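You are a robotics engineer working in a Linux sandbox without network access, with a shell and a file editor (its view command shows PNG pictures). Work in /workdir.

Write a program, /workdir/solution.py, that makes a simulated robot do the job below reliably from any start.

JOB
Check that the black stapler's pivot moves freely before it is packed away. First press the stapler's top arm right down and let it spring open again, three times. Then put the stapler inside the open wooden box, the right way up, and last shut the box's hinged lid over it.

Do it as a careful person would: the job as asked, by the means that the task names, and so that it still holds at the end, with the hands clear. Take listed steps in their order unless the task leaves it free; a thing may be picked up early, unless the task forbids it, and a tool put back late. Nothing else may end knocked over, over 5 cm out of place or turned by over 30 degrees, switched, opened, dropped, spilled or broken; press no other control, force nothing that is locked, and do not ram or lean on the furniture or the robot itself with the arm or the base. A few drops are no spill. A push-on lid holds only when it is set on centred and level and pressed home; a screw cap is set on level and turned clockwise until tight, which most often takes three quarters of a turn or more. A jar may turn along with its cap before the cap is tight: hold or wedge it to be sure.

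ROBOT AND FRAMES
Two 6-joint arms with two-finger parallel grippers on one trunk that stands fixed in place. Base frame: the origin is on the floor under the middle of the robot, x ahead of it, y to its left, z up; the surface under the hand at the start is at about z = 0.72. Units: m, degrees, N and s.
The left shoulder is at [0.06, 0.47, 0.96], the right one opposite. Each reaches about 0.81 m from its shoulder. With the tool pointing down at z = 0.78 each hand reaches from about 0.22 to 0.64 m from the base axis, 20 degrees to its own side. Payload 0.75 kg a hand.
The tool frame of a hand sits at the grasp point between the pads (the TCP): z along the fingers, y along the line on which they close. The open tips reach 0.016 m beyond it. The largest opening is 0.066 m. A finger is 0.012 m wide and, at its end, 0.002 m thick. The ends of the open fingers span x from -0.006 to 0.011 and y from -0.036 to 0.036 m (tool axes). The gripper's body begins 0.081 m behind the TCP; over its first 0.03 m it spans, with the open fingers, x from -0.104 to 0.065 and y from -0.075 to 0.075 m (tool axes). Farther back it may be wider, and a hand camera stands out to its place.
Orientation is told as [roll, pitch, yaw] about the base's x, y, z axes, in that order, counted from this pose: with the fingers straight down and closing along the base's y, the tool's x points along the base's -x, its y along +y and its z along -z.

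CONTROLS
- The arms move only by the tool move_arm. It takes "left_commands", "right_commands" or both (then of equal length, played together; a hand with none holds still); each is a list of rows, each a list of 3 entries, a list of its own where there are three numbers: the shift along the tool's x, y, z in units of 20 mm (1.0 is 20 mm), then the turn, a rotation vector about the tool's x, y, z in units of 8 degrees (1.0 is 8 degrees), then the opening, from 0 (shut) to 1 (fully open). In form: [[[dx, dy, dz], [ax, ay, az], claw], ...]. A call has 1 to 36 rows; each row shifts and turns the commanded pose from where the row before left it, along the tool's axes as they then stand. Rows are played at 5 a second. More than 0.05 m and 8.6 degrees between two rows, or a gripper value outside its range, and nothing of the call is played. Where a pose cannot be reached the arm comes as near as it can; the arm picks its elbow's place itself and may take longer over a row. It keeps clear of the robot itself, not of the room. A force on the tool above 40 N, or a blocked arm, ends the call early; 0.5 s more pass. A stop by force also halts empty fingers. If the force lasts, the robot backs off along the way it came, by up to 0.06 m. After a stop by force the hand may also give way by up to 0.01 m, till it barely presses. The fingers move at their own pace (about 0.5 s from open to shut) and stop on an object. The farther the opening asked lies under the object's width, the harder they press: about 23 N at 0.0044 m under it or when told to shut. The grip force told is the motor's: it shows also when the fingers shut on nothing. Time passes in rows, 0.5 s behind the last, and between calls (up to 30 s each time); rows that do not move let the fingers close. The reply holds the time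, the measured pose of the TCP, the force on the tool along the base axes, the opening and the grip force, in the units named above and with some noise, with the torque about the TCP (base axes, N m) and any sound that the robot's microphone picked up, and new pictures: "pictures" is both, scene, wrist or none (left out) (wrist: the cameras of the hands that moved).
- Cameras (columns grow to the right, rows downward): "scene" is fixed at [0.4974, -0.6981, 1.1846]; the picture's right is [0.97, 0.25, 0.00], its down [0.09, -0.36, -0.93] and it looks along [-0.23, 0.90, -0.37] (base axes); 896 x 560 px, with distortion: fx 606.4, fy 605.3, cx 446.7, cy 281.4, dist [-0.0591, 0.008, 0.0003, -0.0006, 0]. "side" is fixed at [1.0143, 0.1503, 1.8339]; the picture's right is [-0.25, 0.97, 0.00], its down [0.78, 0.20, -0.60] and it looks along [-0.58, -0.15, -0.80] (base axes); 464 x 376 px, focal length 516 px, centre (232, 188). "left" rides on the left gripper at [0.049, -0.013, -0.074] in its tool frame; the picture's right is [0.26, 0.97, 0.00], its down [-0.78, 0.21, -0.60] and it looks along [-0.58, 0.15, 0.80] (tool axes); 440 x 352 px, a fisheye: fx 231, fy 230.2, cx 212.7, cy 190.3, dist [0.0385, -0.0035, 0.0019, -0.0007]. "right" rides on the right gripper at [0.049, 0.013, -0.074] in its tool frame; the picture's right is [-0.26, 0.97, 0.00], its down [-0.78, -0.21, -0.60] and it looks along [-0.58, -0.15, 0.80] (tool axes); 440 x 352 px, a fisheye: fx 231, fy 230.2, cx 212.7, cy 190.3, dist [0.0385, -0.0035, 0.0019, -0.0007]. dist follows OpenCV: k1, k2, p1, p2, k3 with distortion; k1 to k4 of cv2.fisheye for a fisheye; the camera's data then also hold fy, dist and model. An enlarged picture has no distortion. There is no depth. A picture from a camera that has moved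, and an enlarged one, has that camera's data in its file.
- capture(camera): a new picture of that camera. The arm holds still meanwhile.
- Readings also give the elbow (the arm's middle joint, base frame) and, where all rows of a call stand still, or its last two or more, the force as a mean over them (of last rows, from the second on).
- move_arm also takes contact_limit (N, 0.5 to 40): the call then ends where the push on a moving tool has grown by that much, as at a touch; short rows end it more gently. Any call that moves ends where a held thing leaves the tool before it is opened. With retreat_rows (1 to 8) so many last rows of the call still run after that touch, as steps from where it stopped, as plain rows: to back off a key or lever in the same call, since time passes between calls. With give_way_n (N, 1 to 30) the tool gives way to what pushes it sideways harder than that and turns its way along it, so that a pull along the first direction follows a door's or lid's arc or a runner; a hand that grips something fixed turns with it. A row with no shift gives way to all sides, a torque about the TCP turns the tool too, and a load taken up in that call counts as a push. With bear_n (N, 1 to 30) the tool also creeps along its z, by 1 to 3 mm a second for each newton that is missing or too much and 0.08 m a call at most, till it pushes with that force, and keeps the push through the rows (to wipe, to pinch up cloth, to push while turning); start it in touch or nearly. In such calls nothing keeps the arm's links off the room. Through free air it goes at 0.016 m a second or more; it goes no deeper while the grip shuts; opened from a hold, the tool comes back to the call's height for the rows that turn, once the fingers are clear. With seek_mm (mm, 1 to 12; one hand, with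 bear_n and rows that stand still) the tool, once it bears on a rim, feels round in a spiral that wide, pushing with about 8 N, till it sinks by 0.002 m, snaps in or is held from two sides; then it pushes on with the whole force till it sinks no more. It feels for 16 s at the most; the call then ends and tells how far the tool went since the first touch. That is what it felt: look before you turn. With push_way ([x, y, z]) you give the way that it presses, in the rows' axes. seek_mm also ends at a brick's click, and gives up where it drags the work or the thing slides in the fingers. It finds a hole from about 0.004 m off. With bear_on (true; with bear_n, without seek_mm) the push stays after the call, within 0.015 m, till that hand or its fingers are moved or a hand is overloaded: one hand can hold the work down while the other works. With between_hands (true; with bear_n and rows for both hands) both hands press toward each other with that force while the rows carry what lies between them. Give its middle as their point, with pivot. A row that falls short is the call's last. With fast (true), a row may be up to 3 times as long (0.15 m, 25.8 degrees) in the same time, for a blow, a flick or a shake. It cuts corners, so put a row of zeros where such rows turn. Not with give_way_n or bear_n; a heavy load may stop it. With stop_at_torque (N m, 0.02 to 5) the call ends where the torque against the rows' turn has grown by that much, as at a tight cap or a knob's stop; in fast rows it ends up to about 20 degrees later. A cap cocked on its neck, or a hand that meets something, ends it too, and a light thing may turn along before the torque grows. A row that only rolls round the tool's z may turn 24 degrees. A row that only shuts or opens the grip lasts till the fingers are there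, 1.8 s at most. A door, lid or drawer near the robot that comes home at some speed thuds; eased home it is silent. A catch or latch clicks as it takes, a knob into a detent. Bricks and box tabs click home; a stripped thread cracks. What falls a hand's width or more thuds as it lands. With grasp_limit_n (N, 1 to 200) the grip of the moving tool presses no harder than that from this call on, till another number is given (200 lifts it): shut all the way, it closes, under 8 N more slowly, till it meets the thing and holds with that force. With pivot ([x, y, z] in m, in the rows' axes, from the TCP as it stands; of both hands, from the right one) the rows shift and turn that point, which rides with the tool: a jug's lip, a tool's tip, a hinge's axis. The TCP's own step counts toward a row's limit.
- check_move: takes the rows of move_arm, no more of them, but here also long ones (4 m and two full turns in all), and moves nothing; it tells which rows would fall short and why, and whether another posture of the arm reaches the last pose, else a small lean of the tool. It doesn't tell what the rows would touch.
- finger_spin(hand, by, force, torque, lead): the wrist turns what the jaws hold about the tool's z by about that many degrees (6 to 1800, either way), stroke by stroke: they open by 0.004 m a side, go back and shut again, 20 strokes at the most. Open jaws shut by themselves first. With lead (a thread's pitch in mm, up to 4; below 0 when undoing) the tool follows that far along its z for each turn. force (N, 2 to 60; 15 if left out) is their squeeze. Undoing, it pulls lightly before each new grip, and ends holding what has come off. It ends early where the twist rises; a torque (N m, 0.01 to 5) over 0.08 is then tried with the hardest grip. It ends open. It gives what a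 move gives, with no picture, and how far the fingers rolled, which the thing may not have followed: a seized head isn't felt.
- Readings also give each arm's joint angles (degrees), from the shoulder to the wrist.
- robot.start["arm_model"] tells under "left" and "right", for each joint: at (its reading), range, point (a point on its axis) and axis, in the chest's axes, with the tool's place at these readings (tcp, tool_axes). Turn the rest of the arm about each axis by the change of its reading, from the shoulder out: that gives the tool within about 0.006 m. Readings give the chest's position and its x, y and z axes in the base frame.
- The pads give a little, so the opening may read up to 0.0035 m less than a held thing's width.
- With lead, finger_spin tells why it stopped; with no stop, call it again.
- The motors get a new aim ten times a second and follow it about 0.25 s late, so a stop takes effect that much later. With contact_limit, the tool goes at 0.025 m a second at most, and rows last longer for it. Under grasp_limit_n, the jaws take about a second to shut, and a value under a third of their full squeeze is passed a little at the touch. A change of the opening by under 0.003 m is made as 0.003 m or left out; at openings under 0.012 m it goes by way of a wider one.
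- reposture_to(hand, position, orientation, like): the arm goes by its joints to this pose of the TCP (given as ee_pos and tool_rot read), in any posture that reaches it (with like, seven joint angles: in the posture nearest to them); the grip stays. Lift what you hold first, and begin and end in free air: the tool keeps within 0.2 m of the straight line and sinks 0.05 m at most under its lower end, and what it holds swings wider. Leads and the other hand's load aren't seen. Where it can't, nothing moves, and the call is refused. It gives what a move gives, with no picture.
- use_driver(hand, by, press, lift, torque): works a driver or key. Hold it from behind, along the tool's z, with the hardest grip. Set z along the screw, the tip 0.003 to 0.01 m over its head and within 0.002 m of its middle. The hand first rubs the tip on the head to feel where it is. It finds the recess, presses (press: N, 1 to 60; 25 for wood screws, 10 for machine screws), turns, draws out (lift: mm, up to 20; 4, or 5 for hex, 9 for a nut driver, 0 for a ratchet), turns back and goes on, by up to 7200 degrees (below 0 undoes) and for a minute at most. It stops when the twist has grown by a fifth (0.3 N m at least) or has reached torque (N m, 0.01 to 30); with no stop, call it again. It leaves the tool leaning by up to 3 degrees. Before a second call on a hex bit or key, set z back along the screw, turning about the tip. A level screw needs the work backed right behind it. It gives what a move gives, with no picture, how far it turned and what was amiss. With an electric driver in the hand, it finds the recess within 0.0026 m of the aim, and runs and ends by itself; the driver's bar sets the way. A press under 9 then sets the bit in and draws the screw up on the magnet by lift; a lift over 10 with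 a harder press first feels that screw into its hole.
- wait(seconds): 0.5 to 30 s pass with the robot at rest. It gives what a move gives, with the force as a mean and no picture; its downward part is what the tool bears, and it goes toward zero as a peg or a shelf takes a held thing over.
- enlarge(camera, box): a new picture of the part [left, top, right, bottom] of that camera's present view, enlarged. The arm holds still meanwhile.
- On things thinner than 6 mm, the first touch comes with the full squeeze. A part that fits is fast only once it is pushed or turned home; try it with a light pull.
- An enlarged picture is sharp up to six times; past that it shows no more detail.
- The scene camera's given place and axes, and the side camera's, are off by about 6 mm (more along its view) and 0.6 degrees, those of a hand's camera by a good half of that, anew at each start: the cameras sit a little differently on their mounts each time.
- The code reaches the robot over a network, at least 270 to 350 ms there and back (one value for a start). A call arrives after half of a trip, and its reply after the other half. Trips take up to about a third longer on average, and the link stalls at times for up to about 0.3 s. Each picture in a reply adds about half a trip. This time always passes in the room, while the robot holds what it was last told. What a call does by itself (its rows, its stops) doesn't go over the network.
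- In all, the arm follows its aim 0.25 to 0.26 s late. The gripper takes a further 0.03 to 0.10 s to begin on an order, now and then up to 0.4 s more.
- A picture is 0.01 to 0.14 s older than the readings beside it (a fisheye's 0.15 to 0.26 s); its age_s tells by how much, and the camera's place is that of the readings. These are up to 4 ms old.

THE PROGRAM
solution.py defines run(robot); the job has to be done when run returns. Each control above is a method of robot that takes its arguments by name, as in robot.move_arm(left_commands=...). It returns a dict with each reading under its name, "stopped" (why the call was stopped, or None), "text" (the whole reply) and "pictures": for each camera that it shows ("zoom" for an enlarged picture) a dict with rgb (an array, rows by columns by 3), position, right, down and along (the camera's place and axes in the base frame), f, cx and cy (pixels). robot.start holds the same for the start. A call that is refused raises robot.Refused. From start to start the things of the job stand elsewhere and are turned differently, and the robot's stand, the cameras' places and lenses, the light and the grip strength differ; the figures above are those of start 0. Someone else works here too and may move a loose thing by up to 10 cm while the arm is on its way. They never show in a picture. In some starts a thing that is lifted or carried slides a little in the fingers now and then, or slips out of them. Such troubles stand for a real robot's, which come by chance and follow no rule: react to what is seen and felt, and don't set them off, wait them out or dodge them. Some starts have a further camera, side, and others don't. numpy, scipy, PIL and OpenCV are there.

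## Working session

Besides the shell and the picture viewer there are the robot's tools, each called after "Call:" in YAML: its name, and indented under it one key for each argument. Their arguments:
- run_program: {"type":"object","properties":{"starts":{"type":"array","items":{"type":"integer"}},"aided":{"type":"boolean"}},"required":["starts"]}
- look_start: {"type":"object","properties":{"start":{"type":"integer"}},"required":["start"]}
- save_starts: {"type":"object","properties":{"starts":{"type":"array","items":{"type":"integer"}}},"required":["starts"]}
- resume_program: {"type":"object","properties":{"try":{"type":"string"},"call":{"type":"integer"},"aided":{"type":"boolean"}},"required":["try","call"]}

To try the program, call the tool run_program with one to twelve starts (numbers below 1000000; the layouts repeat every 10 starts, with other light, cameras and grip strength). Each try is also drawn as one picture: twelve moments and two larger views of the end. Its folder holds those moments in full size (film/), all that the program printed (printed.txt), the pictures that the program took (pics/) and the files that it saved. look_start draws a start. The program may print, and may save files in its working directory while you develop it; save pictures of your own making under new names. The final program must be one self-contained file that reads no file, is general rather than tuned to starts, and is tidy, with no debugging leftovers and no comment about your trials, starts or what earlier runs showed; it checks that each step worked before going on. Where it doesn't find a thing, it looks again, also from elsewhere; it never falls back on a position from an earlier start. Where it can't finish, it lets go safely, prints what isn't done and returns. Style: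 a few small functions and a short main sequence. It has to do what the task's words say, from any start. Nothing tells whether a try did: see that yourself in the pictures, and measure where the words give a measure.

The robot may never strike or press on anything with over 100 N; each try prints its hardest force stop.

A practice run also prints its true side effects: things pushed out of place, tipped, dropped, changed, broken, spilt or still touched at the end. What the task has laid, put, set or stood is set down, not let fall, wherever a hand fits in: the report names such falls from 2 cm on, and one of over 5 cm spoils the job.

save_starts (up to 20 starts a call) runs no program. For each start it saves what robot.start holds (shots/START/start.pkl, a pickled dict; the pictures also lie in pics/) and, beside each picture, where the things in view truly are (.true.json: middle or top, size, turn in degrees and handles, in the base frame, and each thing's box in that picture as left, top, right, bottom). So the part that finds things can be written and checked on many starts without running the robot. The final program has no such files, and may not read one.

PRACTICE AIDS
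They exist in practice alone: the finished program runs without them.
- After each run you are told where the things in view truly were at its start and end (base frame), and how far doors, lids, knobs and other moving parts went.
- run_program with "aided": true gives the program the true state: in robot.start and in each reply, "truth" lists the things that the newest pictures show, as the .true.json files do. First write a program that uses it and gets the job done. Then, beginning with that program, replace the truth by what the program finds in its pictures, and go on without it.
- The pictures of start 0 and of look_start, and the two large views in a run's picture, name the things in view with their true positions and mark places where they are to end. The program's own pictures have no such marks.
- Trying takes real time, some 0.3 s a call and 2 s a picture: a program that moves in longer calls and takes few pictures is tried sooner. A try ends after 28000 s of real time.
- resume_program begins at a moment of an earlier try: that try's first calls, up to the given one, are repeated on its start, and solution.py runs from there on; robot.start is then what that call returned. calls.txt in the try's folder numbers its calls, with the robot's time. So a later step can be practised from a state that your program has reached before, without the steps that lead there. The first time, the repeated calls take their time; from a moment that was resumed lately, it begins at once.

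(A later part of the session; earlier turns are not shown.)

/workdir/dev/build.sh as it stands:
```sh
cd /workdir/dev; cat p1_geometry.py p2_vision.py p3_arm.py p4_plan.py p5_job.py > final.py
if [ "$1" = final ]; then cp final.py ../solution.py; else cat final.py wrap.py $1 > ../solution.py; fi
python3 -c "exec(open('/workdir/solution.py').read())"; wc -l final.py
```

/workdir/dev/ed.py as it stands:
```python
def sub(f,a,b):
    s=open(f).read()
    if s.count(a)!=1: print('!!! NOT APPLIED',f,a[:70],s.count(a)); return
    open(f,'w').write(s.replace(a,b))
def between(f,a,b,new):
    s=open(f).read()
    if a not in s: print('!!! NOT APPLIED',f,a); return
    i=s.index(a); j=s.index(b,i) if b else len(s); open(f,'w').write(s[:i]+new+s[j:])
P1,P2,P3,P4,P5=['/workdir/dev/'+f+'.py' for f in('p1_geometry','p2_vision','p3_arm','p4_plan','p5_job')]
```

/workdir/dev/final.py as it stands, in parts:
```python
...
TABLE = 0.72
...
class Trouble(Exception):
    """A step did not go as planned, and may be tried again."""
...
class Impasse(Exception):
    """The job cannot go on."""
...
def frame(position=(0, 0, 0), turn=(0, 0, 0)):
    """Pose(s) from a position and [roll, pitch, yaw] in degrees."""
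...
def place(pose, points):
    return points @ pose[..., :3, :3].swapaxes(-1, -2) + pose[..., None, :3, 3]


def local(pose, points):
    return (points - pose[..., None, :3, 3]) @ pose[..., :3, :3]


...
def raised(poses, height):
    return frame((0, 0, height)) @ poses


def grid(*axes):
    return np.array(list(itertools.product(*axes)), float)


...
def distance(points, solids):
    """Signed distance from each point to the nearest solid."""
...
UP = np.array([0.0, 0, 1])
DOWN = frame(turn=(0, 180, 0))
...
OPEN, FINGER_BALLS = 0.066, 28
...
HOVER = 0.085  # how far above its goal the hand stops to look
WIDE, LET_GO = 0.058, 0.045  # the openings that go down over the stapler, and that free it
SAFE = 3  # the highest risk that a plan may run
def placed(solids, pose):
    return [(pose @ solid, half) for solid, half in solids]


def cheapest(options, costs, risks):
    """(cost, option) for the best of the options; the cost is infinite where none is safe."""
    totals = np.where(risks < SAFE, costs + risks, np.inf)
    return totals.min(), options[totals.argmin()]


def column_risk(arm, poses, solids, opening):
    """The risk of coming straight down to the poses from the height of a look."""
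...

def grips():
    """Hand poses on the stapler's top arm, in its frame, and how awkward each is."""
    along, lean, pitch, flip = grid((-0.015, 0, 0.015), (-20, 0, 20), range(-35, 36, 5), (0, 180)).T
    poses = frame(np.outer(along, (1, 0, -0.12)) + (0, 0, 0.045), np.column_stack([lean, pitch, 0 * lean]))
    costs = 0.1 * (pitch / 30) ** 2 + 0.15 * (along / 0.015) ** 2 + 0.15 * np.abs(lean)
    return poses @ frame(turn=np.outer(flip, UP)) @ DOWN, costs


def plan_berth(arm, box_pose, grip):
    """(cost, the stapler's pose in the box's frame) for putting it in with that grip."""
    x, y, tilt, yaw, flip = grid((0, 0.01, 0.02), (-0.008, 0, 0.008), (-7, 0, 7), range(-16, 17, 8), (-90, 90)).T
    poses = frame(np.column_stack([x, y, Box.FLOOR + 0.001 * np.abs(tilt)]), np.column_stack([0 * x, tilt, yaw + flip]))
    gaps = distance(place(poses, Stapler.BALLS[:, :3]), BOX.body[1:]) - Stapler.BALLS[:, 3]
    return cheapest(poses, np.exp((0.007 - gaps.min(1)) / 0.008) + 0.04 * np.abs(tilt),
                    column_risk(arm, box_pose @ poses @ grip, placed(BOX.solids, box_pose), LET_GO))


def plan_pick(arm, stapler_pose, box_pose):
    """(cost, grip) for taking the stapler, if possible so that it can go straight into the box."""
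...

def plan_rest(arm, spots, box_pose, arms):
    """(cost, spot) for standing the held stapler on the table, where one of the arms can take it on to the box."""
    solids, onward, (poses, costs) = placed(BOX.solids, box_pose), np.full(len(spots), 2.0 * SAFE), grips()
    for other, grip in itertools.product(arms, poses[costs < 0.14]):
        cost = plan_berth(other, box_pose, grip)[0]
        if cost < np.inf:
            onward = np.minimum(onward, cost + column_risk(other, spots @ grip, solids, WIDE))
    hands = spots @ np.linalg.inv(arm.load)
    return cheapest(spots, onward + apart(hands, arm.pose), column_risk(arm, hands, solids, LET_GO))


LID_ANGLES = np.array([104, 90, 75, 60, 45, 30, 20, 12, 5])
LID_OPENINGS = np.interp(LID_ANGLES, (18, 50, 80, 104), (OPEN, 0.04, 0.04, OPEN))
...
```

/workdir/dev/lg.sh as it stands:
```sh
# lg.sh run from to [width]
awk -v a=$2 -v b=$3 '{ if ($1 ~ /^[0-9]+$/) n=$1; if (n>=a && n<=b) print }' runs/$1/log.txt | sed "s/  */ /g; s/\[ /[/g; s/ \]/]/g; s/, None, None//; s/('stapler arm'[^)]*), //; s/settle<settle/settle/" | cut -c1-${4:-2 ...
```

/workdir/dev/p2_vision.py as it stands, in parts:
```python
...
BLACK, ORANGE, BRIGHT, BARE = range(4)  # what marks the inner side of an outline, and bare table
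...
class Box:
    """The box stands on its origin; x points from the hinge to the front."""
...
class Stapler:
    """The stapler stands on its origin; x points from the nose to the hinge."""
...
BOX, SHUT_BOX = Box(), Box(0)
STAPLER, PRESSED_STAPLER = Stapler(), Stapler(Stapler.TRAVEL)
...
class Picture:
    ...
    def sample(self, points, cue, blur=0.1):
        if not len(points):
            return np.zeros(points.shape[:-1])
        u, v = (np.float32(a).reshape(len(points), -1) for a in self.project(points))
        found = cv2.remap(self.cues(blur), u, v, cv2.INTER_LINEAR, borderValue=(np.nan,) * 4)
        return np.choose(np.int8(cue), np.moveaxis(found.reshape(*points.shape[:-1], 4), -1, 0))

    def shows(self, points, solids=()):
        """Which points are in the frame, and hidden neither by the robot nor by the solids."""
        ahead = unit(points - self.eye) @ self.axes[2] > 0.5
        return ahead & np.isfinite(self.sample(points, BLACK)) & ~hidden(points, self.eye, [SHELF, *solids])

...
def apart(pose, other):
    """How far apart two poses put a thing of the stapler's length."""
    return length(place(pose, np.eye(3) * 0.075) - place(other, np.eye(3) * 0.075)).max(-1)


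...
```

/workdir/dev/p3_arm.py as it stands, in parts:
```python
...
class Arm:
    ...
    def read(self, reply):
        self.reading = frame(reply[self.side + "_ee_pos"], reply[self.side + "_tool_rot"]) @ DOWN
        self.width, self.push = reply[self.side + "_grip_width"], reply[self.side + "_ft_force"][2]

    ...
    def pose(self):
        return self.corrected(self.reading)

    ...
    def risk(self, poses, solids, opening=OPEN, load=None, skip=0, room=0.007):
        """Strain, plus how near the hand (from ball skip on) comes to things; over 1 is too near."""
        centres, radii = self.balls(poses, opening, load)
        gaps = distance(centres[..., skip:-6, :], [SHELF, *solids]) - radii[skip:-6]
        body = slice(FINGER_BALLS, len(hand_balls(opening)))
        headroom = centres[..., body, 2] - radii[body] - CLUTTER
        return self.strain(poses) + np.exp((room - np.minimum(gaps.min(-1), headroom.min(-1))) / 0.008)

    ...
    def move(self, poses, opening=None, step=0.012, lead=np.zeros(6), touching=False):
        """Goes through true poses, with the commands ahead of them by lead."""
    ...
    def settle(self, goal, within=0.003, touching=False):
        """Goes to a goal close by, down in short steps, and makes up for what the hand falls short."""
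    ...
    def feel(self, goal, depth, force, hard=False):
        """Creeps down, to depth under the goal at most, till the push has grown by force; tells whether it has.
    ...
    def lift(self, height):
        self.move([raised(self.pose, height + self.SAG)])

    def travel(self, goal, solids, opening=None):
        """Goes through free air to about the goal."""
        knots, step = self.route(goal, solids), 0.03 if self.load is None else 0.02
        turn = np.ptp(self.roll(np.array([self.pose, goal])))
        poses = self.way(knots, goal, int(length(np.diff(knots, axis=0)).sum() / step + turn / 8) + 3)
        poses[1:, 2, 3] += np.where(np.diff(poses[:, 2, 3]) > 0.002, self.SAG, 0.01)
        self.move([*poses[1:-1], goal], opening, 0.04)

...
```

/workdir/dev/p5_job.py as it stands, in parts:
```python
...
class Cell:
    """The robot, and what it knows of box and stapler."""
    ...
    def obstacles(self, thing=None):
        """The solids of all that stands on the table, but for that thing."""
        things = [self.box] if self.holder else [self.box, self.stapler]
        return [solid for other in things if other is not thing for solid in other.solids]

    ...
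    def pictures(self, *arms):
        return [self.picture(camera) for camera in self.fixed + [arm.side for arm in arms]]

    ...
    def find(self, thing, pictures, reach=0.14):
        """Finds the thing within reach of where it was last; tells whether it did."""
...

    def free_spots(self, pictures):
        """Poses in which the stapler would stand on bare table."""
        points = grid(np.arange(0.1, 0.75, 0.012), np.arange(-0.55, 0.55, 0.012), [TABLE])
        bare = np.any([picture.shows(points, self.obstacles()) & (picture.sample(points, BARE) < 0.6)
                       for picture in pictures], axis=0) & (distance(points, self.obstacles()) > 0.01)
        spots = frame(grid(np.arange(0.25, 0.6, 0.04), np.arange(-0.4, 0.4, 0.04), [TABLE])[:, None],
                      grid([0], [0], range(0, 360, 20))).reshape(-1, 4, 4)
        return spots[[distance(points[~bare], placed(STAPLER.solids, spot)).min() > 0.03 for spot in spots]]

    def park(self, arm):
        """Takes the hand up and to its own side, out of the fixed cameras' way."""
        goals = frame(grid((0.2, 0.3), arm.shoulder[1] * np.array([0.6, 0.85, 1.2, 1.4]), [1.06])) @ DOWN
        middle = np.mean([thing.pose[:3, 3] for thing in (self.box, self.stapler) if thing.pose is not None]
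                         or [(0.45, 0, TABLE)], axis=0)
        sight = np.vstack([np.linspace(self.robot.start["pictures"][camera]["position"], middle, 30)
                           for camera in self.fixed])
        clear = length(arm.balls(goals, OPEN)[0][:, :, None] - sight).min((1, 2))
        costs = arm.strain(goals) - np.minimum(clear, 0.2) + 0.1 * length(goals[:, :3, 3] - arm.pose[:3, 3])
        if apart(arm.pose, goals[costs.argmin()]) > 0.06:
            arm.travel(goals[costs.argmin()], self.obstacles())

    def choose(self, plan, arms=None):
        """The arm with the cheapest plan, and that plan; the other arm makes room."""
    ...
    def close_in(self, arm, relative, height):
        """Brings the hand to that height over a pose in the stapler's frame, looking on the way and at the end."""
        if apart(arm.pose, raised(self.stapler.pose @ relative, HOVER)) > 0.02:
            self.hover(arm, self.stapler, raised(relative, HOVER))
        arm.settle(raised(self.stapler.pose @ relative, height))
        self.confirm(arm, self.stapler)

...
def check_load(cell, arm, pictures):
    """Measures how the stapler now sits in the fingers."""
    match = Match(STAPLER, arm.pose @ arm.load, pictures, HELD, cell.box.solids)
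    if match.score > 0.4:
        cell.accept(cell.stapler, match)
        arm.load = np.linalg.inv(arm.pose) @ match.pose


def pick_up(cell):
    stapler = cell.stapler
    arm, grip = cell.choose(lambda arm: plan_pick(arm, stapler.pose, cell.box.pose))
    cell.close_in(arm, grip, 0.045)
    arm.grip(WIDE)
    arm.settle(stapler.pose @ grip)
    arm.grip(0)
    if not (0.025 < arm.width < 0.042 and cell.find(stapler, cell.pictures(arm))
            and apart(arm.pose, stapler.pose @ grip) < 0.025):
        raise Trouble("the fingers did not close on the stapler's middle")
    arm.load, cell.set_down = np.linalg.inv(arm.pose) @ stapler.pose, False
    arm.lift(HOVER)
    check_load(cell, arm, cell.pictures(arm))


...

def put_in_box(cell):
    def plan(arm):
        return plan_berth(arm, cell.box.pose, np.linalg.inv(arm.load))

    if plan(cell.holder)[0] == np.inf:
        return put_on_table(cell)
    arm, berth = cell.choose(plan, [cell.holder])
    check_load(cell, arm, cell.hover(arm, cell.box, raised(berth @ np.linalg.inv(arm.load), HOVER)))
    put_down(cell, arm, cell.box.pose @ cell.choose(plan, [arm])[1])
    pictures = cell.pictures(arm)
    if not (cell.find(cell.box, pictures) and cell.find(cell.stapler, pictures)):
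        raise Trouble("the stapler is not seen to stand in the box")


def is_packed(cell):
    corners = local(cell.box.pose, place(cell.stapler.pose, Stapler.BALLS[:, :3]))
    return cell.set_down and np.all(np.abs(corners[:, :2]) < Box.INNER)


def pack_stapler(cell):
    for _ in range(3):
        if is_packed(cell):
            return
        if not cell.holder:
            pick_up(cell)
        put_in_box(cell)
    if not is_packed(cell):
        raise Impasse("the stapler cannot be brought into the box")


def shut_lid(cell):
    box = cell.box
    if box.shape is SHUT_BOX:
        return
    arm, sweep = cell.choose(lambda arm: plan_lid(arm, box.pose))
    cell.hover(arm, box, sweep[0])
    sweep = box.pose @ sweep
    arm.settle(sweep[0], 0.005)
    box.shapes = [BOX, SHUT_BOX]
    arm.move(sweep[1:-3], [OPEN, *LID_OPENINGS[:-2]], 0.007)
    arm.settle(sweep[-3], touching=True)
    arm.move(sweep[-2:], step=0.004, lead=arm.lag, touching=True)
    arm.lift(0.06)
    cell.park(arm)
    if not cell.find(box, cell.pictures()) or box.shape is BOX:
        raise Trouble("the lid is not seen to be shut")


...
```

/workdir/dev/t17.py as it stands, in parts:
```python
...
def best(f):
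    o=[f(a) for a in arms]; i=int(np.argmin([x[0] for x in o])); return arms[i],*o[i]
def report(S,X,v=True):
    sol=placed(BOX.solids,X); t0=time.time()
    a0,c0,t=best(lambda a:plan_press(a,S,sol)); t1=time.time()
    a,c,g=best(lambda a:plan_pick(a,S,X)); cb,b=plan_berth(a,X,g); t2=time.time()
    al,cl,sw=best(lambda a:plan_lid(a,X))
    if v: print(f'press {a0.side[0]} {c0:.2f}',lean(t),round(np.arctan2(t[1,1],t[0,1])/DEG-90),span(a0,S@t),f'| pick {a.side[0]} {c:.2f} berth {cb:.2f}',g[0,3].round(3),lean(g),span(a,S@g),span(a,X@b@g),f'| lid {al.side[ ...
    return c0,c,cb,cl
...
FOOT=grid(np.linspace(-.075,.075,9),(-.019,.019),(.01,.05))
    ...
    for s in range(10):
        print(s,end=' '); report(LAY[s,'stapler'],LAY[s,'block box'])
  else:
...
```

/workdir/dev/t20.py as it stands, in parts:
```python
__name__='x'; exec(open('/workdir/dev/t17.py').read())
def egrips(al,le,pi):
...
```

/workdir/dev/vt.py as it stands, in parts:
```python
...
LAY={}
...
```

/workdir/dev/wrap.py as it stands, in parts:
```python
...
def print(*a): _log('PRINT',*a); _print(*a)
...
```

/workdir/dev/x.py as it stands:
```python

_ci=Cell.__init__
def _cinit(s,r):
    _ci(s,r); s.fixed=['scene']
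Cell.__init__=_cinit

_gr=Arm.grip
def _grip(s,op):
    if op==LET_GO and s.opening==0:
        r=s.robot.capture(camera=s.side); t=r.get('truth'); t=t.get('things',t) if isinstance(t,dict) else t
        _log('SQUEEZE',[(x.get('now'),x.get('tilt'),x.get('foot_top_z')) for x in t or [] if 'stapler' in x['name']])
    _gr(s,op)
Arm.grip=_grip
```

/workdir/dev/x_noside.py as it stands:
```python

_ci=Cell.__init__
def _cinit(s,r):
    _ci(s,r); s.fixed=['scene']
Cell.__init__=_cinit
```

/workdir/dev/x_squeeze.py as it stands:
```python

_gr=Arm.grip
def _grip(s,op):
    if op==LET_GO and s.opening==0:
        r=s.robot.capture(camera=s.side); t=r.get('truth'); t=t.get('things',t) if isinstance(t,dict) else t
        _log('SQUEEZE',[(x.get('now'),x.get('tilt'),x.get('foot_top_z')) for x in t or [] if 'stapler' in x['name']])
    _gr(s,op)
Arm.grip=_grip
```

```bash
cd /workdir; export OMP_NUM_THREADS=1 OPENBLAS_NUM_THREADS=1; python3 - <<'E'
exec(open('dev/ed.py').read())
between(P4,"def grips():","def plan_berth",'''def grips(places=(-0.015, 0, 0.015), leans=(0,)):
    """Hand poses at those places along the stapler's top arm, in its frame, and how awkward each is."""
    along, lean, pitch, flip = grid(places, leans, range(-35, 36, 5), (0, 180)).T
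    poses = frame(np.outer(along, (1, 0, -0.12)) + (0, 0, 0.045), np.column_stack([lean, pitch, 0 * lean]))
    return poses @ frame(turn=np.outer(flip, UP)) @ DOWN, 0.1 * (pitch / 30) ** 2 + 10 * abs(along) + 0.04 * abs(lean)


def plan_grip(arm, stapler_pose, box_pose, *choices):
    """(cost, grip) for getting hold of the stapler, whatever comes after."""
    poses, costs = grips(*choices)
    return cheapest(poses, costs, column_risk(arm, stapler_pose @ poses, placed(BOX.solids, box_pose), WIDE))


def plan_drag(arm, stapler_pose, box_pose, taken):
    """(cost, shift) for sliding the gripped stapler away from the box, and clear of the taken points."""
    bearing, far = grid(range(0, 360, 15), (0.05, 0.075, 0.1)).T
    shifts = frame(np.linspace(0.25, 1, 4)[:, None, None] * (frame(turn=np.outer(bearing, UP))[:, :3, 0] * far[:, None]))
    solids, ends = placed(BOX.solids, box_pose), shifts[-1] @ stapler_pose
    room = distance(place(raised(ends, 0.06), Stapler.BALLS[:, :3]), solids).min(1)
    crowd = np.array([np.sum(distance(taken, placed(STAPLER.solids, end)) < 0.015) for end in ends])
    risks = arm.risk(shifts @ arm.pose, solids, arm.width, np.linalg.inv(arm.pose) @ stapler_pose).max(0)
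    return cheapest(shifts[-1], 0.03 * crowd - 30 * np.minimum(room, 0.06), risks)


''')
between(P4,"def plan_rest","    hands = spots",'''def plan_rest(arm, box_pose, taken, arms):
    """(cost, spot) for standing the held stapler on the table, where one of the arms can take it on to the box."""
    spots = frame(grid(np.arange(0.25, 0.6, 0.04), np.arange(-0.4, 0.4, 0.04), [TABLE])[:, None],
                  grid([0], [0], range(0, 360, 20))).reshape(-1, 4, 4)
    spots = spots[[distance(taken, placed(STAPLER.solids, spot)).min() > 0.03 for spot in spots]]
    if not len(spots):
        return np.inf, None
    solids, onward, (poses, costs) = placed(BOX.solids, box_pose), np.full(len(spots), 2.0 * SAFE), grips([0])
    for other, grip in itertools.product(arms, poses):
        cost = plan_berth(other, box_pose, grip)[0]
        if cost < np.inf:
            onward = np.minimum(onward, cost + column_risk(other, spots @ grip, solids, WIDE))
''')
sub(P4,"solids, onward, (poses, costs) = placed(BOX.solids, box_pose), np.full(len(spots), 2.0 * SAFE), grips([0])\n    for other, grip in itertools.product(arms, poses):","solids, onward = placed(BOX.solids, box_pose), np.full(len(spots), 2.0 * SAFE)\n    for other, grip in itertools.product(arms, grips([0])[0]):")
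between(P5,"    def free_spots","    def park",'''    def taken(self, arm):
        """The points at table height that are not seen to be bare table."""
        points = grid(np.arange(0.1, 0.75, 0.012), np.arange(-0.55, 0.55, 0.012), [TABLE])
        bare = np.any([picture.shows(points, self.obstacles()) & (picture.sample(points, BARE) < 0.6)
                       for picture in self.pictures(arm)], axis=0)
        return points[~bare | (distance(points, self.obstacles()) < 0.01)]

''')
between(P5,"def pick_up(cell):","def put_in_box",'''def take_hold(cell, arm, grip):
    stapler = cell.stapler
    cell.close_in(arm, grip, 0.045)
    arm.grip(WIDE)
    arm.settle(stapler.pose @ grip)
    arm.grip(0)
    if not (0.025 < arm.width < 0.042 and cell.find(stapler, cell.pictures(arm))
            and apart(arm.pose, stapler.pose @ grip) < 0.025):
        raise Trouble("the fingers did not close on the stapler as planned")


def release(cell, arm, pose):
    """Leaves the stapler standing at that pose."""
    arm.load, cell.stapler.pose, cell.set_down = None, pose, True
    arm.grip(LET_GO)
    arm.lift(HOVER)
    arm.grip(OPEN)


def drag_out(cell):
    """Takes the stapler by an end and slides it into the open, where it stands too near the box to be lifted."""
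    stapler, box = cell.stapler, cell.box
    arm, grip = cell.choose(lambda arm: plan_grip(arm, stapler.pose, box.pose, (-0.055, 0.055), (-15, 0, 15)))
    taken = cell.taken(arm)
    take_hold(cell, arm, grip)
    _, shift = cell.choose(lambda arm: plan_drag(arm, stapler.pose, box.pose, taken), [arm])
    arm.move([shift @ raised(arm.pose, 0.01)], step=0.006)
    release(cell, arm, shift @ stapler.pose)
    if not cell.find(stapler, cell.pictures(arm)):
        raise Trouble("the stapler is not to be seen")


def pick_up(cell):
    arm, grip = cell.choose(lambda arm: plan_pick(arm, cell.stapler.pose, cell.box.pose))
    take_hold(cell, arm, grip)
    arm.load, cell.set_down = np.linalg.inv(arm.pose) @ cell.stapler.pose, False
    arm.lift(HOVER)
    check_load(cell, arm, cell.pictures(arm))


def put_down(cell, arm, target):
    """Lowers the held stapler till it stands at the target, without squeezing it shut, and lets go."""
    goal = target @ np.linalg.inv(arm.load)
    arm.settle(raised(goal, HOVER - 0.01), 0.004)
    arm.settle(raised(goal, 0.02))
    arm.feel(goal, 0.002, 3.5)
    release(cell, arm, target)


def put_on_table(cell):
    taken = cell.taken(cell.holder)
    arm, spot = cell.choose(lambda arm: plan_rest(arm, cell.box.pose, taken, cell.arms), [cell.holder])
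    arm.travel(raised(spot @ np.linalg.inv(arm.load), HOVER), cell.obstacles())
    check_load(cell, arm, cell.pictures(arm))
    put_down(cell, arm, spot)


''')
between(P5,"def is_packed(cell):","def shut_lid",'''def pack_stapler(cell):
    """Brings the stapler into the box; if it has fallen in, it is set down anew where the hand has room."""
    stapler, box = cell.stapler, cell.box
    for _ in range(8):
        if cell.holder:
            put_in_box(cell)
            continue
        inside = np.all(np.abs(local(box.pose, place(stapler.pose, Stapler.BALLS[:, :3]))[:, :2]) < Box.INNER)
        cramped = all(plan_grip(arm, stapler.pose, box.pose)[0] == np.inf for arm in cell.arms)
        if inside and (cell.set_down or cramped):
            return
        if cramped:
            drag_out(cell)
        else:
            pick_up(cell)
    raise Impasse("the stapler cannot be brought into the box")


''')
E
cat > dev/t21.py <<'E'
__name__='x'; exec(open('/workdir/dev/t17.py').read())
rng=np.random.default_rng(int(sys.argv[1])); n=0; k=0
for s in list(range(10))*int(sys.argv[2]):
    while True:
        S,X=LAY[s,'stapler'],LAY[s,'block box']
        d=rng.uniform(.04,.1); a=rng.uniform(-np.pi,np.pi)*.6
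        S=frame((d*np.cos(a),d*np.sin(a),0))@S@frame(turn=(0,0,rng.uniform(-30,30)))
        gap=distance(place(S,FOOT),placed(BOX.body,X)).min()
        if gap>.008 and place(S,FOOT)[:,0].min()>.17: break
    n+=1
    if gap>.08 or min(plan_grip(a,S,X)[0] for a in arms)<np.inf: continue
    k+=1
    a,c,g=best(lambda a:plan_grip(a,S,X,(-.055,.055),(-15,0,15)))
    if c==np.inf: print(s,'gap',round(gap,3),'NO END GRIP'); continue
    keep=a.reading; a.reading=S@g; a.width=.033
    c2,sh=plan_drag(a,S,X,np.array([[5.,5,5]])); a.reading=keep
    r=report(sh@S,X,False)
    print(s,'gap',round(gap,3),a.side[0],round(c,1),g[0,3],'drag',round(c2,1),sh[:2,3].round(3),'then',np.round(r[1:3],1),flush=True)
print(n,k)
E
timeout 550 python3 dev/t21.py 1 60
```

```text
7 gap 0.012 NO END GRIP
2 gap 0.024 r 2.9 0.055 drag -1.8 [0.    0.075] then [0.8 0.6]
0 gap 0.038 l 2.9 -0.055 drag -1.7 [-0.065  0.037] then [1.4 0.7]
0 gap 0.009 l 1.2 -0.055 drag -1.7 [0.05  0.087] then [3.6 inf]
0 gap 0.019 l 1.1 -0.055 drag -1.4 [0.019 0.072] then [inf inf]
7 gap 0.01 l 1.9 0.055 drag -1.2 [-0.065  0.037] then [0.9 0.7]
9 gap 0.016 l 0.8 -0.055 drag -1.7 [0.026 0.097] then [1.  0.8]
7 gap 0.015 l 1.2 0.055 drag -1.4 [0.013 0.048] then [1.6 0.9]
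7 gap 0.014 l 1.1 -0.055 drag -1.8 [-0.05   0.087] then [0.9 0.7]
0 gap 0.008 l 1.3 -0.055 drag -1.6 [0.05  0.087] then [4.2 inf]
0 gap 0.06 l 1.5 0.055 drag -1.6 [0.087 0.05 ] then [3.9 inf]
0 gap 0.047 l 0.8 -0.055 drag -1.6 [0.  0.1] then [3.2 inf]
7 gap 0.01 l 1.1 -0.055 drag -1.4 [-0.087  0.05 ] then [0.9 0.7]
7 gap 0.015 l 0.9 -0.055 drag -1.7 [-0.087  0.05 ] then [0.9 0.7]
0 gap 0.051 l 2.1 -0.055 drag -1.5 [0.013 0.048] then [ 5. inf]
0 gap 0.053 l 1.0 -0.055 drag -1.6 [0.019 0.072] then [3.6 inf]
0 gap 0.021 l 1.1 -0.055 drag -1.4 [0.  0.1] then [3.6 inf]
0 gap 0.032 r 0.8 -0.055 drag -1.6 [0.   0.05] then [3.2 0.8]
7 gap 0.023 l 1.3 -0.055 drag -1.8 [-0.087  0.05 ] then [0.9 0.7]
0 gap 0.026 l 1.2 -0.055 drag -1.4 [0.013 0.048] then [inf inf]
0 gap 0.014 l 1.0 -0.055 drag -1.4 [-0.013  0.048] then [inf inf]
9 gap 0.037 l 0.7 -0.055 drag -1.7 [0.025 0.043] then [2.1 0.8]
0 gap 0.019 r 0.9 -0.055 drag -1.6 [-0.025  0.043] then [3.1 0.9]
7 gap 0.017 l 1.1 -0.055 drag -1.4 [-0.087  0.05 ] then [0.9 0.7]
0 gap 0.037 NO END GRIP
9 gap 0.015 l 1.5 0.055 drag -1.7 [0.  0.1] then [1.  0.8]
0 gap 0.058 l 3.1 0.055 drag -0.3 [-0.087 -0.05 ] then [1.3 0.7]
2 gap 0.012 r 3.0 0.055 drag -0.3 [-0.013  0.048] then [0.9 0.6]
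600 28
```

```bash
cd /workdir; export OMP_NUM_THREADS=1 OPENBLAS_NUM_THREADS=1; python3 - <<'E'
exec(open('dev/ed.py').read())
between(P4,"def plan_drag","def plan_berth","")
between(P4,"def plan_rest","LID_ANGLES =",'''def onward_costs(spots, box_pose, arms):
    """What it would cost one of the arms to take the stapler from each of these poses to the box."""
    solids, costs = placed(BOX.solids, box_pose), np.full(len(spots), 3.0 * SAFE)
    for arm, grip in itertools.product(arms, grips([0])[0]):
        berth_cost = min(plan_berth(arm, box_pose, grip)[0], SAFE)
        costs = np.minimum(costs, berth_cost + 2 * column_risk(arm, spots @ grip, solids, WIDE))
    return costs


def plan_drag(arm, stapler_pose, box_pose, taken, arms):
    """(cost, shift) for sliding the gripped stapler into the open, clear of the taken points."""
    bearing, far = grid(range(0, 360, 15), (0.05, 0.08, 0.11, 0.14)).T
    ways = frame(np.linspace(0.2, 1, 5)[:, None, None] * frame(turn=np.outer(bearing, UP))[:, :3, 0] * far[:, None])
    crowd = np.array([np.sum(distance(taken, [(pose @ solid, half) for pose in way for solid, half in STAPLER.solids]) < 0.01)
                      for way in (ways @ stapler_pose).swapaxes(0, 1)])
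    risks = arm.risk(ways @ arm.pose, placed(BOX.solids, box_pose), arm.width, np.linalg.inv(arm.pose) @ stapler_pose)
    return cheapest(ways[-1], 0.03 * crowd + 5 * far + onward_costs(ways[-1] @ stapler_pose, box_pose, arms), risks.max(0))


def plan_rest(arm, box_pose, taken, arms):
    """(cost, pose) for standing the held stapler on the table, clear of the taken points."""
    spots = frame(grid(np.arange(0.25, 0.6, 0.04), np.arange(-0.4, 0.4, 0.04), [TABLE])[:, None],
                  grid([0], [0], range(0, 360, 20))).reshape(-1, 4, 4)
    spots = spots[[distance(taken, placed(STAPLER.solids, spot)).min() > 0.03 for spot in spots]]
    if not len(spots):
        return np.inf, None
    hands = spots @ np.linalg.inv(arm.load)
    return cheapest(spots, onward_costs(spots, box_pose, arms) + apart(hands, arm.pose),
                    column_risk(arm, hands, placed(BOX.solids, box_pose), LET_GO))


''')
sub(P5,"plan_drag(arm, stapler.pose, box.pose, taken)","plan_drag(arm, stapler.pose, box.pose, taken, cell.arms)")
sub(P5,"(-0.055, 0.055), (-15, 0, 15)","(-0.055, 0.055), (-25, -12, 0, 12, 25)")
E
sed -i 's/np.array(\[\[5.,5,5\]\]))/np.array([[5.,5,5]]),arms)/; s/(-15,0,15)/(-25,-12,0,12,25)/' dev/t21.py; time timeout 550 python3 dev/t21.py 1 60
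```

```text
7 gap 0.012 NO END GRIP
2 gap 0.024 r 2.6 0.055 drag 1.2 [0.   0.05] then [0.8 0.6]
0 gap 0.038 l 2.9 -0.055 drag 1.8 [-0.069 -0.04 ] then [1.3 0.8]
0 gap 0.009 l 1.2 -0.055 drag 3.9 [0.028 0.106] then [3.2 inf]
0 gap 0.019 l 1.1 -0.055 drag 4.1 [0.   0.14] then [3.2 inf]
7 gap 0.01 l 1.8 0.055 drag 1.6 [-0.035  0.035] then [0.9 0.7]
9 gap 0.016 l 0.8 -0.055 drag 1.5 [0.028 0.106] then [1.  0.8]
7 gap 0.015 l 1.2 0.055 drag 1.7 [0.   0.08] then [1.  0.7]
7 gap 0.014 l 1.1 -0.055 drag 1.3 [-0.057  0.057] then [0.9 0.7]
0 gap 0.008 l 1.3 -0.055 drag 4.0 [0.028 0.106] then [3.3 inf]
0 gap 0.06 l 1.6 0.055 drag 1.4 [-0.077 -0.021] then [1.1 0.8]
0 gap 0.047 l 0.8 -0.055 drag 3.8 [0.   0.11] then [3.1 inf]
7 gap 0.01 l 1.1 -0.055 drag 1.6 [-0.077  0.021] then [0.9 0.7]
7 gap 0.015 l 0.9 -0.055 drag 1.2 [-0.077  0.021] then [0.9 0.7]
0 gap 0.051 l 2.1 -0.055 drag 2.0 [-0.057 -0.057] then [1.3 0.8]
0 gap 0.053 l 1.0 -0.055 drag 3.8 [0.   0.08] then [3.2 inf]
0 gap 0.021 l 1.1 -0.055 drag 4.1 [0.   0.14] then [3.2 inf]
0 gap 0.032 r 0.8 -0.055 drag 3.5 [-0.025 -0.043] then [1.3 0.8]
7 gap 0.023 l 1.2 -0.055 drag 1.2 [-0.043  0.025] then [1.  0.7]
0 gap 0.026 l 1.2 -0.055 drag 4.1 [0.   0.11] then [3.2 inf]
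0 gap 0.014 l 1.0 -0.055 drag 4.4 [0.   0.14] then [3.2 inf]
9 gap 0.037 l 0.7 -0.055 drag 1.6 [0.021 0.077] then [1.  0.8]
0 gap 0.019 r 0.9 -0.055 drag 2.4 [-0.035 -0.035] then [1.4 0.8]
7 gap 0.017 l 1.1 -0.055 drag 1.5 [-0.043  0.025] then [1.  0.7]
0 gap 0.037 NO END GRIP
9 gap 0.015 l 1.5 -0.055 drag 1.4 [-0.057  0.057] then [1.  0.7]
0 gap 0.058 l 2.6 -0.055 drag 2.2 [-0.106 -0.028] then [1.1 0.8]
2 gap 0.012 r 2.8 0.055 drag 1.3 [0.   0.05] then [0.8 0.6]
600 28
real	1m19.110s
user	1m17.876s
sys	0m1.204s
```

```bash
cd /workdir; tail -5 runs/015_start30/calls.txt; sh dev/lg.sh 015_start30 139 145 120; cat > dev/x_skip.py <<'E'

_ci2=Cell.__init__
def _cinit2(s,r):
    _ci2(s,r); s.presses=3
Cell.__init__=_cinit2
E
cat dev/x_noside.py dev/x_squeeze.py dev/x_skip.py > dev/x.py; sh dev/build.sh x.py
```

```text
138 237.0 s move_arm
139 237.4 s capture
140 237.9 s capture
141 243.2 s move_arm
142 243.5 s capture
140 SEE stapler [0.4159 0.0536 0.72 -0. -0. 18.] [0.63 0.64] [66 101] ev 56 others [(0, 161)] [-0.4 -0.3 2.7 1.8 3. 0.2 
PRINT pack_stapler: there is no room or reach for it
141 t=243 l travel<park at [0.3019 0.2798 1.057] lag [1.9 -2.2 -3. 0.2 0.9 0.] F [11.3, -8.0, 5.2] w 0.0658 span 0.432 
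142 SEE box [0.5194 -0.0133 0.72 -0. 0. -66.6] [0.66] [270] ev 98 others []
142 SEE stapler [0.4157 0.0545 0.72 -0. -0. 18.1] [0.62] [68] ev 22 others []
142 SEE stapler [0.4157 0.0549 0.72 -0. -0. 18.1] [0.63] [67] ev 22 others [(-1, 141)]
PRINT pack_stapler: there is no room or reach for it
PRINT Not done: put it in the box; shut the lid
mem 217 cpu 56
1142 final.py
```

Call:
resume_program:
  try: "015_start30"
  call: 142
  aided: true

```text
start 30: the program ran to its end; ended at 491 s after 149 calls; force stops 0; side effects: none; picture: runs/016_start30/film.png
truly, at the start (base frame, m): stapler arm middle [0.323, 0.076, 0.761], turned to -0.0 degrees (shut 0.0, open 9.0); stapler middle [0.322, 0.076, 0.736], turned 26.0 degrees; block box top [0.52, -0.011, 0.726], turned -67.0 degrees; block box lid middle [0.485, 0.073, 0.858], turned to 104.0 degrees (shut 0.0, open 104.0); block box middle [0.52, -0.011, 0.754], turned -67.0 degrees; USB cable connector middle [0.487, -0.336, 0.723], turned -135.0 degrees; USB cable connector middle [0.563, -0.329, 0.723], turned 45.0 degrees; eraser middle [0.432, 0.291, 0.726], turned -135.0 degrees; USB cable middle [0.566, -0.339, 0.722]
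truly, at the end (base frame, m): stapler arm middle [0.519, -0.017, 0.767], turned to -0.0 degrees (shut 0.0, open 9.0); stapler middle [0.518, -0.018, 0.742], turned 39.0 degrees; block box top [0.52, -0.011, 0.726], turned -67.0 degrees; block box lid middle [0.521, -0.013, 0.792], turned to -0.0 degrees (shut 0.0, open 104.0); eraser middle [0.432, 0.291, 0.726], turned -135.0 degrees
truly, parts that move: stapler arm turns from 0 (shut) to 9 (open) degrees: -0 at the start, -0 to 9 on the way, -0 at the end; block box lid turns from 0 (shut) to 104 (open) degrees: 104 at the start, -0 to 104 on the way, -0 at the end
pack_stapler: the stapler slipped out of the fingers
```

```bash
cd /workdir; sh dev/lg.sh 016_start30 0 200 190 | grep -v "settle\|feel<" 
```

```text
 1 SEE box [0.5188 -0.0114 0.72 0. 0. -66.6] [0.66] [270] ev 98 others []
 1 SEE stapler [0.415 0.0558 0.72 -0. -0. 17.9] [0.62] [68] ev 21 others []
 1 SEE stapler [0.4149 0.0562 0.72 -0. -0. 18.1] [0.62] [68] ev 22 others [(-3, 149)]
 truth [('stapler', [0.415, 0.054, 0.736], 17.0, 0)]
 5 t=260 l travel<hover at [0.3648 0.0369 0.8699] lag [2.1 -2.3 13.3 -0.8 -1.1 0.1] F [1.5, -3.9, 4.9] w 0.0658 span 0.51 
 truth [('stapler', [0.415, 0.054, 0.736], 17.0, 0), ('block box', [0.52, -0.011, 0.754], -67.0, 0)]
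 7 SEE stapler [0.409 0.055 0.72 -0. -0. 16.] [0.63 0.6] [66 126] ev 57 others [(56, 9), (26, 153)] [2. -3.1 2.6 0.4 2.4 1.8 2.4]
 truth [('stapler', [0.415, 0.054, 0.736], 17.0, 0), ('block box', [0.52, -0.011, 0.754], -67.0, 0)]
 13 SEE stapler [0.4133 0.0586 0.72 -0. 0. 17.1] [0.6 0.61] [50 115] ev 50 others [(-19, 121), (32, 151)] [0.4 -2.7 2. 0. 1.9 1.3 1.8]
 14 t=272 l grip<_grip at [0.3547 0.0406 0.8143] lag [3.5 0.5 9. -0.4 -1. 0.3] F [-5.7, 16.0, 4.6] w 0.058 span 0.505 
 20 t=279 l grip<_grip at [0.3619 0.0425 0.7706] lag [4.6 -3.4 11.8 -0.8 -1.3 0.2] F [1.9, -6.2, 4.8] w 0.0333 span 0.506 
 truth [('stapler', [0.416, 0.054, 0.736], 17.0, 0), ('block box', [0.52, -0.011, 0.754], -67.0, 0)]
 22 SEE stapler [0.4139 0.0605 0.72 0. -0. 18.] [0.52 0.55] [29 79] ev 26 others [(-15, 138), (-7, 135), (23, 150)] [1. -3.2 0.7 -0.1 1.7 1.1 1.5]
 23 t=288 l drag_out<pack_stapler at [0.3633 0.1835 0.7751] lag [1.7 1.1 -5.5 1.3 -0.2 0.3] F [4.7, -11.6, -12.1] w 0.0333 span 0.381 
 truth [('stapler', [0.417, 0.194, 0.738], 17.0, 2), ('block box', [0.52, -0.011, 0.754], -67.0, 0)]
SQUEEZE [(-0.0), (None, 2, [0.72, 0.756])]
 25 t=290 l grip<_grip at [0.364 0.1831 0.7779] lag [2.4 0.7 -2.7 0.7 -0.6 0.2] F [5.8, -12.1, -8.8] w 0.0452 span 0.38 
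 26 t=293 l lift<release at [0.3634 0.1854 0.8795] lag [-0.6 2.3 -5.4 0.7 -0.4 0.2] F [0.2, 0.9, -8.2] w 0.0452 span 0.39 
 27 t=294 l grip<_grip at [0.3634 0.1854 0.8807] lag [-0.6 2.3 -4.3 0.6 -0.4 0.2] F [-0.1, 0.3, -9.1] w 0.066 span 0.39 
 truth [('stapler', [0.416, 0.194, 0.736], 17.0, 0), ('block box', [0.52, -0.011, 0.754], -67.0, 0)]
 29 SEE stapler [0.4126 0.1994 0.72 -0. 0. 18.1] [0.69 0.71] [72 117] ev 75 others [] [0.4 -1.2 1.7 0.4 1.6 1.2 -0.8]
 30 t=298 l travel<hover at [0.4151 0.1968 0.8621] lag [2.5 -2.7 12.1 -1. -1.2 0.1] F [-0.3, -1.2, 5.5] w 0.066 span 0.43 
 truth [('stapler', [0.416, 0.194, 0.736], 17.0, 0), ('block box', [0.52, -0.011, 0.754], -67.0, 0)]
 32 SEE stapler [0.4135 0.1974 0.72 -0. -0. 18.4] [0.69 0.72] [72 122] ev 79 others [] [0.9 -0.4 1.7 0.8 1.6 1.2 -3.1]
 truth [('stapler', [0.416, 0.194, 0.736], 17.0, 0), ('block box', [0.52, -0.011, 0.754], -67.0, 0)]
 38 SEE stapler [0.4161 0.1987 0.72 -0. -0. 18.4] [0.69 0.76] [72 124] ev 85 others [] [0.5 -1.5 1.3 1. 1.2 1. -3.]
 39 t=308 l grip<_grip at [0.4117 0.1978 0.8083] lag [4.2 -2.1 10.1 -0.7 -1.2 0.4] F [-6.0, 6.5, 2.9] w 0.058 span 0.423 
 45 t=315 l grip<_grip at [0.4164 0.198 0.7642] lag [6.9 -3.7 11.5 -1. -1.5 0.3] F [-3.1, 4.2, 5.5] w 0.0348 span 0.426 
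 truth [('stapler', [0.417, 0.193, 0.736], 17.0, 2), ('block box', [0.52, -0.011, 0.754], -67.0, 0)]
 47 SEE stapler [0.4178 0.1996 0.72 0. -0. 18.9] [0.63 0.74] [59 88] ev 58 others [] [0.7 -2.8 0.7 1.5 1.2 1. -2.7]
 48 t=320 l lift<pick_up at [0.4132 0.2006 0.86] lag [-2.9 2.1 -11.4 1.2 0.8 -0.] F [-0.3, 0.7, -12.2] w 0.0348 span 0.438 
 truth [('stapler', [0.415, 0.197, 0.833], 17.0, 3), ('block box', [0.52, -0.011, 0.754], -67.0, 0)]
 50 SEE stapler [0.4148 0.2028 0.8173 1.4 -0.9 18.7] [0.59 0.76] [56 87] ev 56 others [] [0.1 -3. 0.7 1.7 1.1 1. -2.5]
 truth [('stapler', [0.416, 0.197, 0.833], 17.0, 3), ('block box', [0.52, -0.011, 0.754], -67.0, 0)]
 53 t=331 l travel<put_on_table at [0.2924 0.1191 0.8565] lag [3.1 0.8 8.7 -0.2 -0.9 0.2] F [-4.2, 7.3, 0.7] w 0.0348 span 0.46 
 truth [('stapler', [0.295, 0.115, 0.825], 58.0, 2), ('block box', [0.52, -0.011, 0.754], -67.0, 0)]
 55 SEE stapler [0.2932 0.1194 0.8113 -0.6 -2.3 59.3] [0.65 0.67] [58 98] ev 56 others [] [-1.1 -2. 1.4 1.3 0.7 0.8 -1.6]
 truth [('stapler', [0.291, 0.118, 0.736], 59.0, 0), ('block box', [0.52, -0.011, 0.754], -67.0, 0)]
SQUEEZE [(1.4), (None, 0, [0.72, 0.752])]
 70 t=349 l grip<_grip at [0.2906 0.1223 0.763] lag [5.1 -1.9 9.2 -0.3 -1.1 0.1] F [-5.5, 6.9, 4.4] w 0.0447 span 0.447 
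 71 t=352 l lift<release at [0.2916 0.1266 0.8615] lag [1. 4.3 -8.5 1.3 -0.4 0.3] F [-0.5, 1.3, -8.1] w 0.0447 span 0.457 
 72 t=353 l grip<_grip at [0.2921 0.1261 0.8624] lag [1.5 3.8 -7.6 1.2 -0.5 0.2] F [0.8, -1.2, -8.2] w 0.0658 span 0.457 
 73 t=359 l travel<park at [0.2979 0.2807 1.0609] lag [-2.1 -1.3 0.9 0.2 -0.4 0.1] F [11.0, -7.9, 5.5] w 0.0658 span 0.434 
 74 t=365 r travel<hover at [0.2913 0.1196 0.8474] lag [1.3 -0.4 -2.6 -0.7 -0. -0.3] F [-8.1, -21.5, 1.2] w 0.066 span 0.556 
 truth [('stapler', [0.291, 0.118, 0.736], 59.0, 0), ('block box', [0.52, -0.011, 0.754], -67.0, 0)]
 76 SEE stapler [0.2926 0.1203 0.72 0. 0. 59.1] [0.68 0.64] [85 75] ev 57 others [] [2.6 -0.8 -3.1 -0.6 0.6 0.2 -3.7]
 truth [('stapler', [0.291, 0.118, 0.736], 59.0, 0), ('block box', [0.52, -0.011, 0.754], -67.0, 0)]
 81 SEE stapler [0.2895 0.1215 0.72 0. 0. 59.3] [0.63 0.68] [73 59] ev 47 others [] [1.8 -0.7 -2.6 -0.7 0.2 0.3 -1.6]
 82 t=372 r grip<_grip at [0.2928 0.1207 0.809] lag [0.1 3.2 1.4 -0.1 -0.6 0.2] F [2.3, 7.6, 4.6] w 0.058 span 0.554 
 88 t=380 r grip<_grip at [0.2894 0.1236 0.7643] lag [0.3 1.4 -1.1 -0.4 -0.2 0.2] F [-2.4, -6.3, 4.4] w 0.0343 span 0.555 
 truth [('stapler', [0.292, 0.118, 0.736], 59.0, 2), ('block box', [0.52, -0.011, 0.754], -67.0, 0)]
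 90 SEE stapler [0.2883 0.1211 0.72 0. -0. 59.6] [0.53 0.62] [51 54] ev 29 others [(8, 10)] [1.7 0.7 -2.6 -0.8 -0. 0.3 -1.]
 91 t=386 r lift<pick_up at [0.2888 0.1182 0.8334] lag [-0.9 -5.4 -37.9 -2.7 0.8 -0.3] F [-6.0, -17.1, -1.4] w 0.0 span 0.561 stopped in row 9 (right hand): the held thing left the tool; the
PRINT pack_stapler: the stapler slipped out of the fingers
 truth [('stapler', [0.277, 0.099, 0.736], 57.0, 0), ('block box', [0.52, -0.011, 0.754], -67.0, 0)]
SQUEEZE [(-0.0), (None, 0, [0.72, 0.752])]
 93 t=388 r grip<_grip at [0.2887 0.119 0.8335] lag [-0.1 0.8 0.1 0.2 -0. -0.1] F [-3.6, -7.2, -0.6] w 0.0452 span 0.561 
 94 t=390 r lift<withdraw at [0.2881 0.1156 0.871] lag [-0.6 -3.4 -21. -1.6 0.5 -0.3] F [-0.2, -2.2, -7.8] w 0.0452 span 0.569 
 95 t=396 r travel<park at [0.1993 -0.2817 1.0591] lag [-0.7 0.3 -0.9 0.9 -0. 0.2] F [5.3, 9.3, 6.0] w 0.0452 span 0.377 
 96 SEE box [0.5191 -0.0127 0.72 0. 0. -66.5] [0.66] [270] ev 98 others []
 96 SEE stapler [0.2768 0.1054 0.72 0. 0. 57.2] [0.72] [87] ev 35 others []
 96 SEE stapler [0.2768 0.1059 0.72 0. 0. 57.2] [0.72] [87] ev 37 others [(8, 151)]
 97 t=403 r travel<hover at [0.2771 0.1036 0.8564] lag [0.3 -2.3 6.4 0.6 -0.1 -0.6] F [-6.4, -20.5, 0.6] w 0.066 span 0.548 
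 truth [('stapler', [0.277, 0.099, 0.736], 57.0, 0), ('block box', [0.52, -0.011, 0.754], -67.0, 0)]
 99 SEE stapler [0.2776 0.1016 0.72 0. 0. 57.2] [0.68 0.59] [87 84] ev 57 others [] [0.8 -0.2 -2.2 -1.2 0.1 0.4 -3.1]
 truth [('stapler', [0.277, 0.099, 0.736], 57.0, 0), ('block box', [0.52, -0.011, 0.754], -67.0, 0)]
105 SEE stapler [0.2773 0.1029 0.72 0. 0. 57.] [0.64 0.62] [76 86] ev 52 others [] [3.2 -0.4 -2.7 -0.7 -0.1 0.3 -2.2]
106 t=414 r grip<_grip at [0.2764 0.1008 0.8078] lag [0.9 3.5 9.8 1. -0.3 0.1] F [1.3, 4.4, 4.1] w 0.058 span 0.545 
111 t=420 r grip<_grip at [0.2781 0.1026 0.7626] lag [0.4 4.1 9. 0.8 -0.2 0.1] F [-7.7, -19.8, 4.4] w 0.0341 span 0.547 
 truth [('stapler', [0.279, 0.097, 0.737], 56.0, 2), ('block box', [0.52, -0.011, 0.754], -67.0, 0)]
113 SEE stapler [0.2763 0.1004 0.72 0. -0. 56.6] [0.54 0.66] [58 53] ev 31 others [(22, 4), (-8, 35)] [2.3 2.2 -2.7 -1.1 -0.3 0.5 0.4]
114 t=426 r lift<pick_up at [0.2766 0.0973 0.8443] lag [-1.8 -5.6 -25.3 -2.1 0.6 -0.1] F [-0.7, 0.5, -10.3] w 0.0341 span 0.554 
 truth [('stapler', [0.276, 0.091, 0.818], 56.0, 2), ('block box', [0.52, -0.011, 0.754], -67.0, 0)]
116 SEE stapler [0.2723 0.0961 0.803 3.6 -1.2 56.4] [0.64 0.7] [63 62] ev 46 others [] [2.5 0.2 -2.9 -0.7 -0.9 0.3 -0.2]
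117 t=434 r travel<hover at [0.515 -0.0144 0.861] lag [-3.8 -0.2 1. 0.2 0.8 0.3] F [-19.9, -18.9, -2.6] w 0.0338 span 0.575 
 truth [('stapler', [0.518, -0.019, 0.831], 41.0, 7), ('block box', [0.52, -0.011, 0.754], -67.0, 0)]
119 SEE box [0.5167 -0.0117 0.72 0. 0. -66.6] [0.77 0.45] [185 13] ev 89 others [] [2.5 0.2 -2.9 -0.7 -0.9 0.3 -0.2]
119 SEE stapler [0.5163 -0.0137 0.816 -0.6 -7.3 41.4] [0.46 0.63] [59 65] ev 31 others [] [1.6 -0.3 -3.1 -0.3 -0.6 0.2 -1.8]
 truth [('stapler', [0.518, -0.018, 0.748], 38.0, 5), ('block box', [0.52, -0.011, 0.754], -67.0, 0)]
SQUEEZE [(1.7), (None, 5, [0.725, 0.77])]
134 t=454 r grip<_grip at [0.5155 -0.013 0.7754] lag [-1.9 4.8 7.1 1.2 0.1 0.1] F [0.4, 1.9, -0.6] w 0.045 span 0.571 
135 t=456 r lift<release at [0.5123 -0.0146 0.8592] lag [-3.2 -1.6 -23.2 -1.2 1.6 -0.2] F [-1.6, -1.4, -7.5] w 0.045 span 0.58 
136 t=458 r grip<_grip at [0.5116 -0.0141 0.8611] lag [-3.8 -1.1 -21.3 -0.6 1.8 -0.2] F [9.5, 10.7, -4.7] w 0.0658 span 0.58 
 truth [('stapler', [0.518, -0.018, 0.742], 39.0, 0), ('block box', [0.52, -0.011, 0.754], -67.0, 0)]
138 SEE box [0.5134 -0.0121 0.72 0. 0. -66.3] [0.75 0.62] [195 98] ev 116 others [] [-0.5 0.1 -2.2 -0. -1.7 0.1 -7.5]
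138 SEE stapler [0.5135 -0.0201 0.7265 -0. -0. 39.2] [0.35 0.37] [46 87] ev 7 others [(-23, 21), (-28, 154)] [-0.5 0.1 -2.2 -0. -1.7 0.1 -7.5]
139 t=466 r travel<hover at [0.4121 0.0425 0.9775] lag [-1. -3.3 11.8 1.2 -0.1 0.2] F [3.1, 3.7, 6.3] w 0.0658 span 0.559 
 truth [('stapler', [0.518, -0.018, 0.742], 39.0, 0), ('block box', [0.52, -0.011, 0.754], -67.0, 0)]
141 SEE box [0.5189 -0.0077 0.72 0. -0. -66.5] [0.73 0.7] [261 222] ev 199 others [] [-1.9 0.1 -1.1 1.4 -1.9 -0.6 -2.9]
143 t=476 r shut_lid<attempt at [0.4826 -0.0524 0.8667] lag [0.6 3.2 11.2 1.2 -0.6 -0.1] F [2.6, 1.9, 3.5] w 0.0642 span 0.47 
 !! heard: thud
146 t=482 r shut_lid<attempt at [0.498 -0.1001 0.8223] lag [-2.6 3.5 -5.9 0.6 0.9 -0.3] F [10.8, 7.6, -5.5] w 0.0642 span 0.461 
147 t=484 r lift<shut_lid at [0.494 -0.1018 0.8868] lag [-4.1 -1.7 -17.6 0.1 1.8 -0.1] F [-2.2, -0.9, -8.1] w 0.0642 span 0.461 
148 t=490 r travel<park at [0.198 -0.2829 1.0614] lag [-2.1 -0.9 1.4 0.9 0.1 0.1] F [7.4, 8.0, 6.6] w 0.0642 span 0.379 
149 SEE box [0.5187 -0.011 0.72 0. 0. -66.7] [0.83] [88] ev 46 others []
mem 202 cpu 36
```

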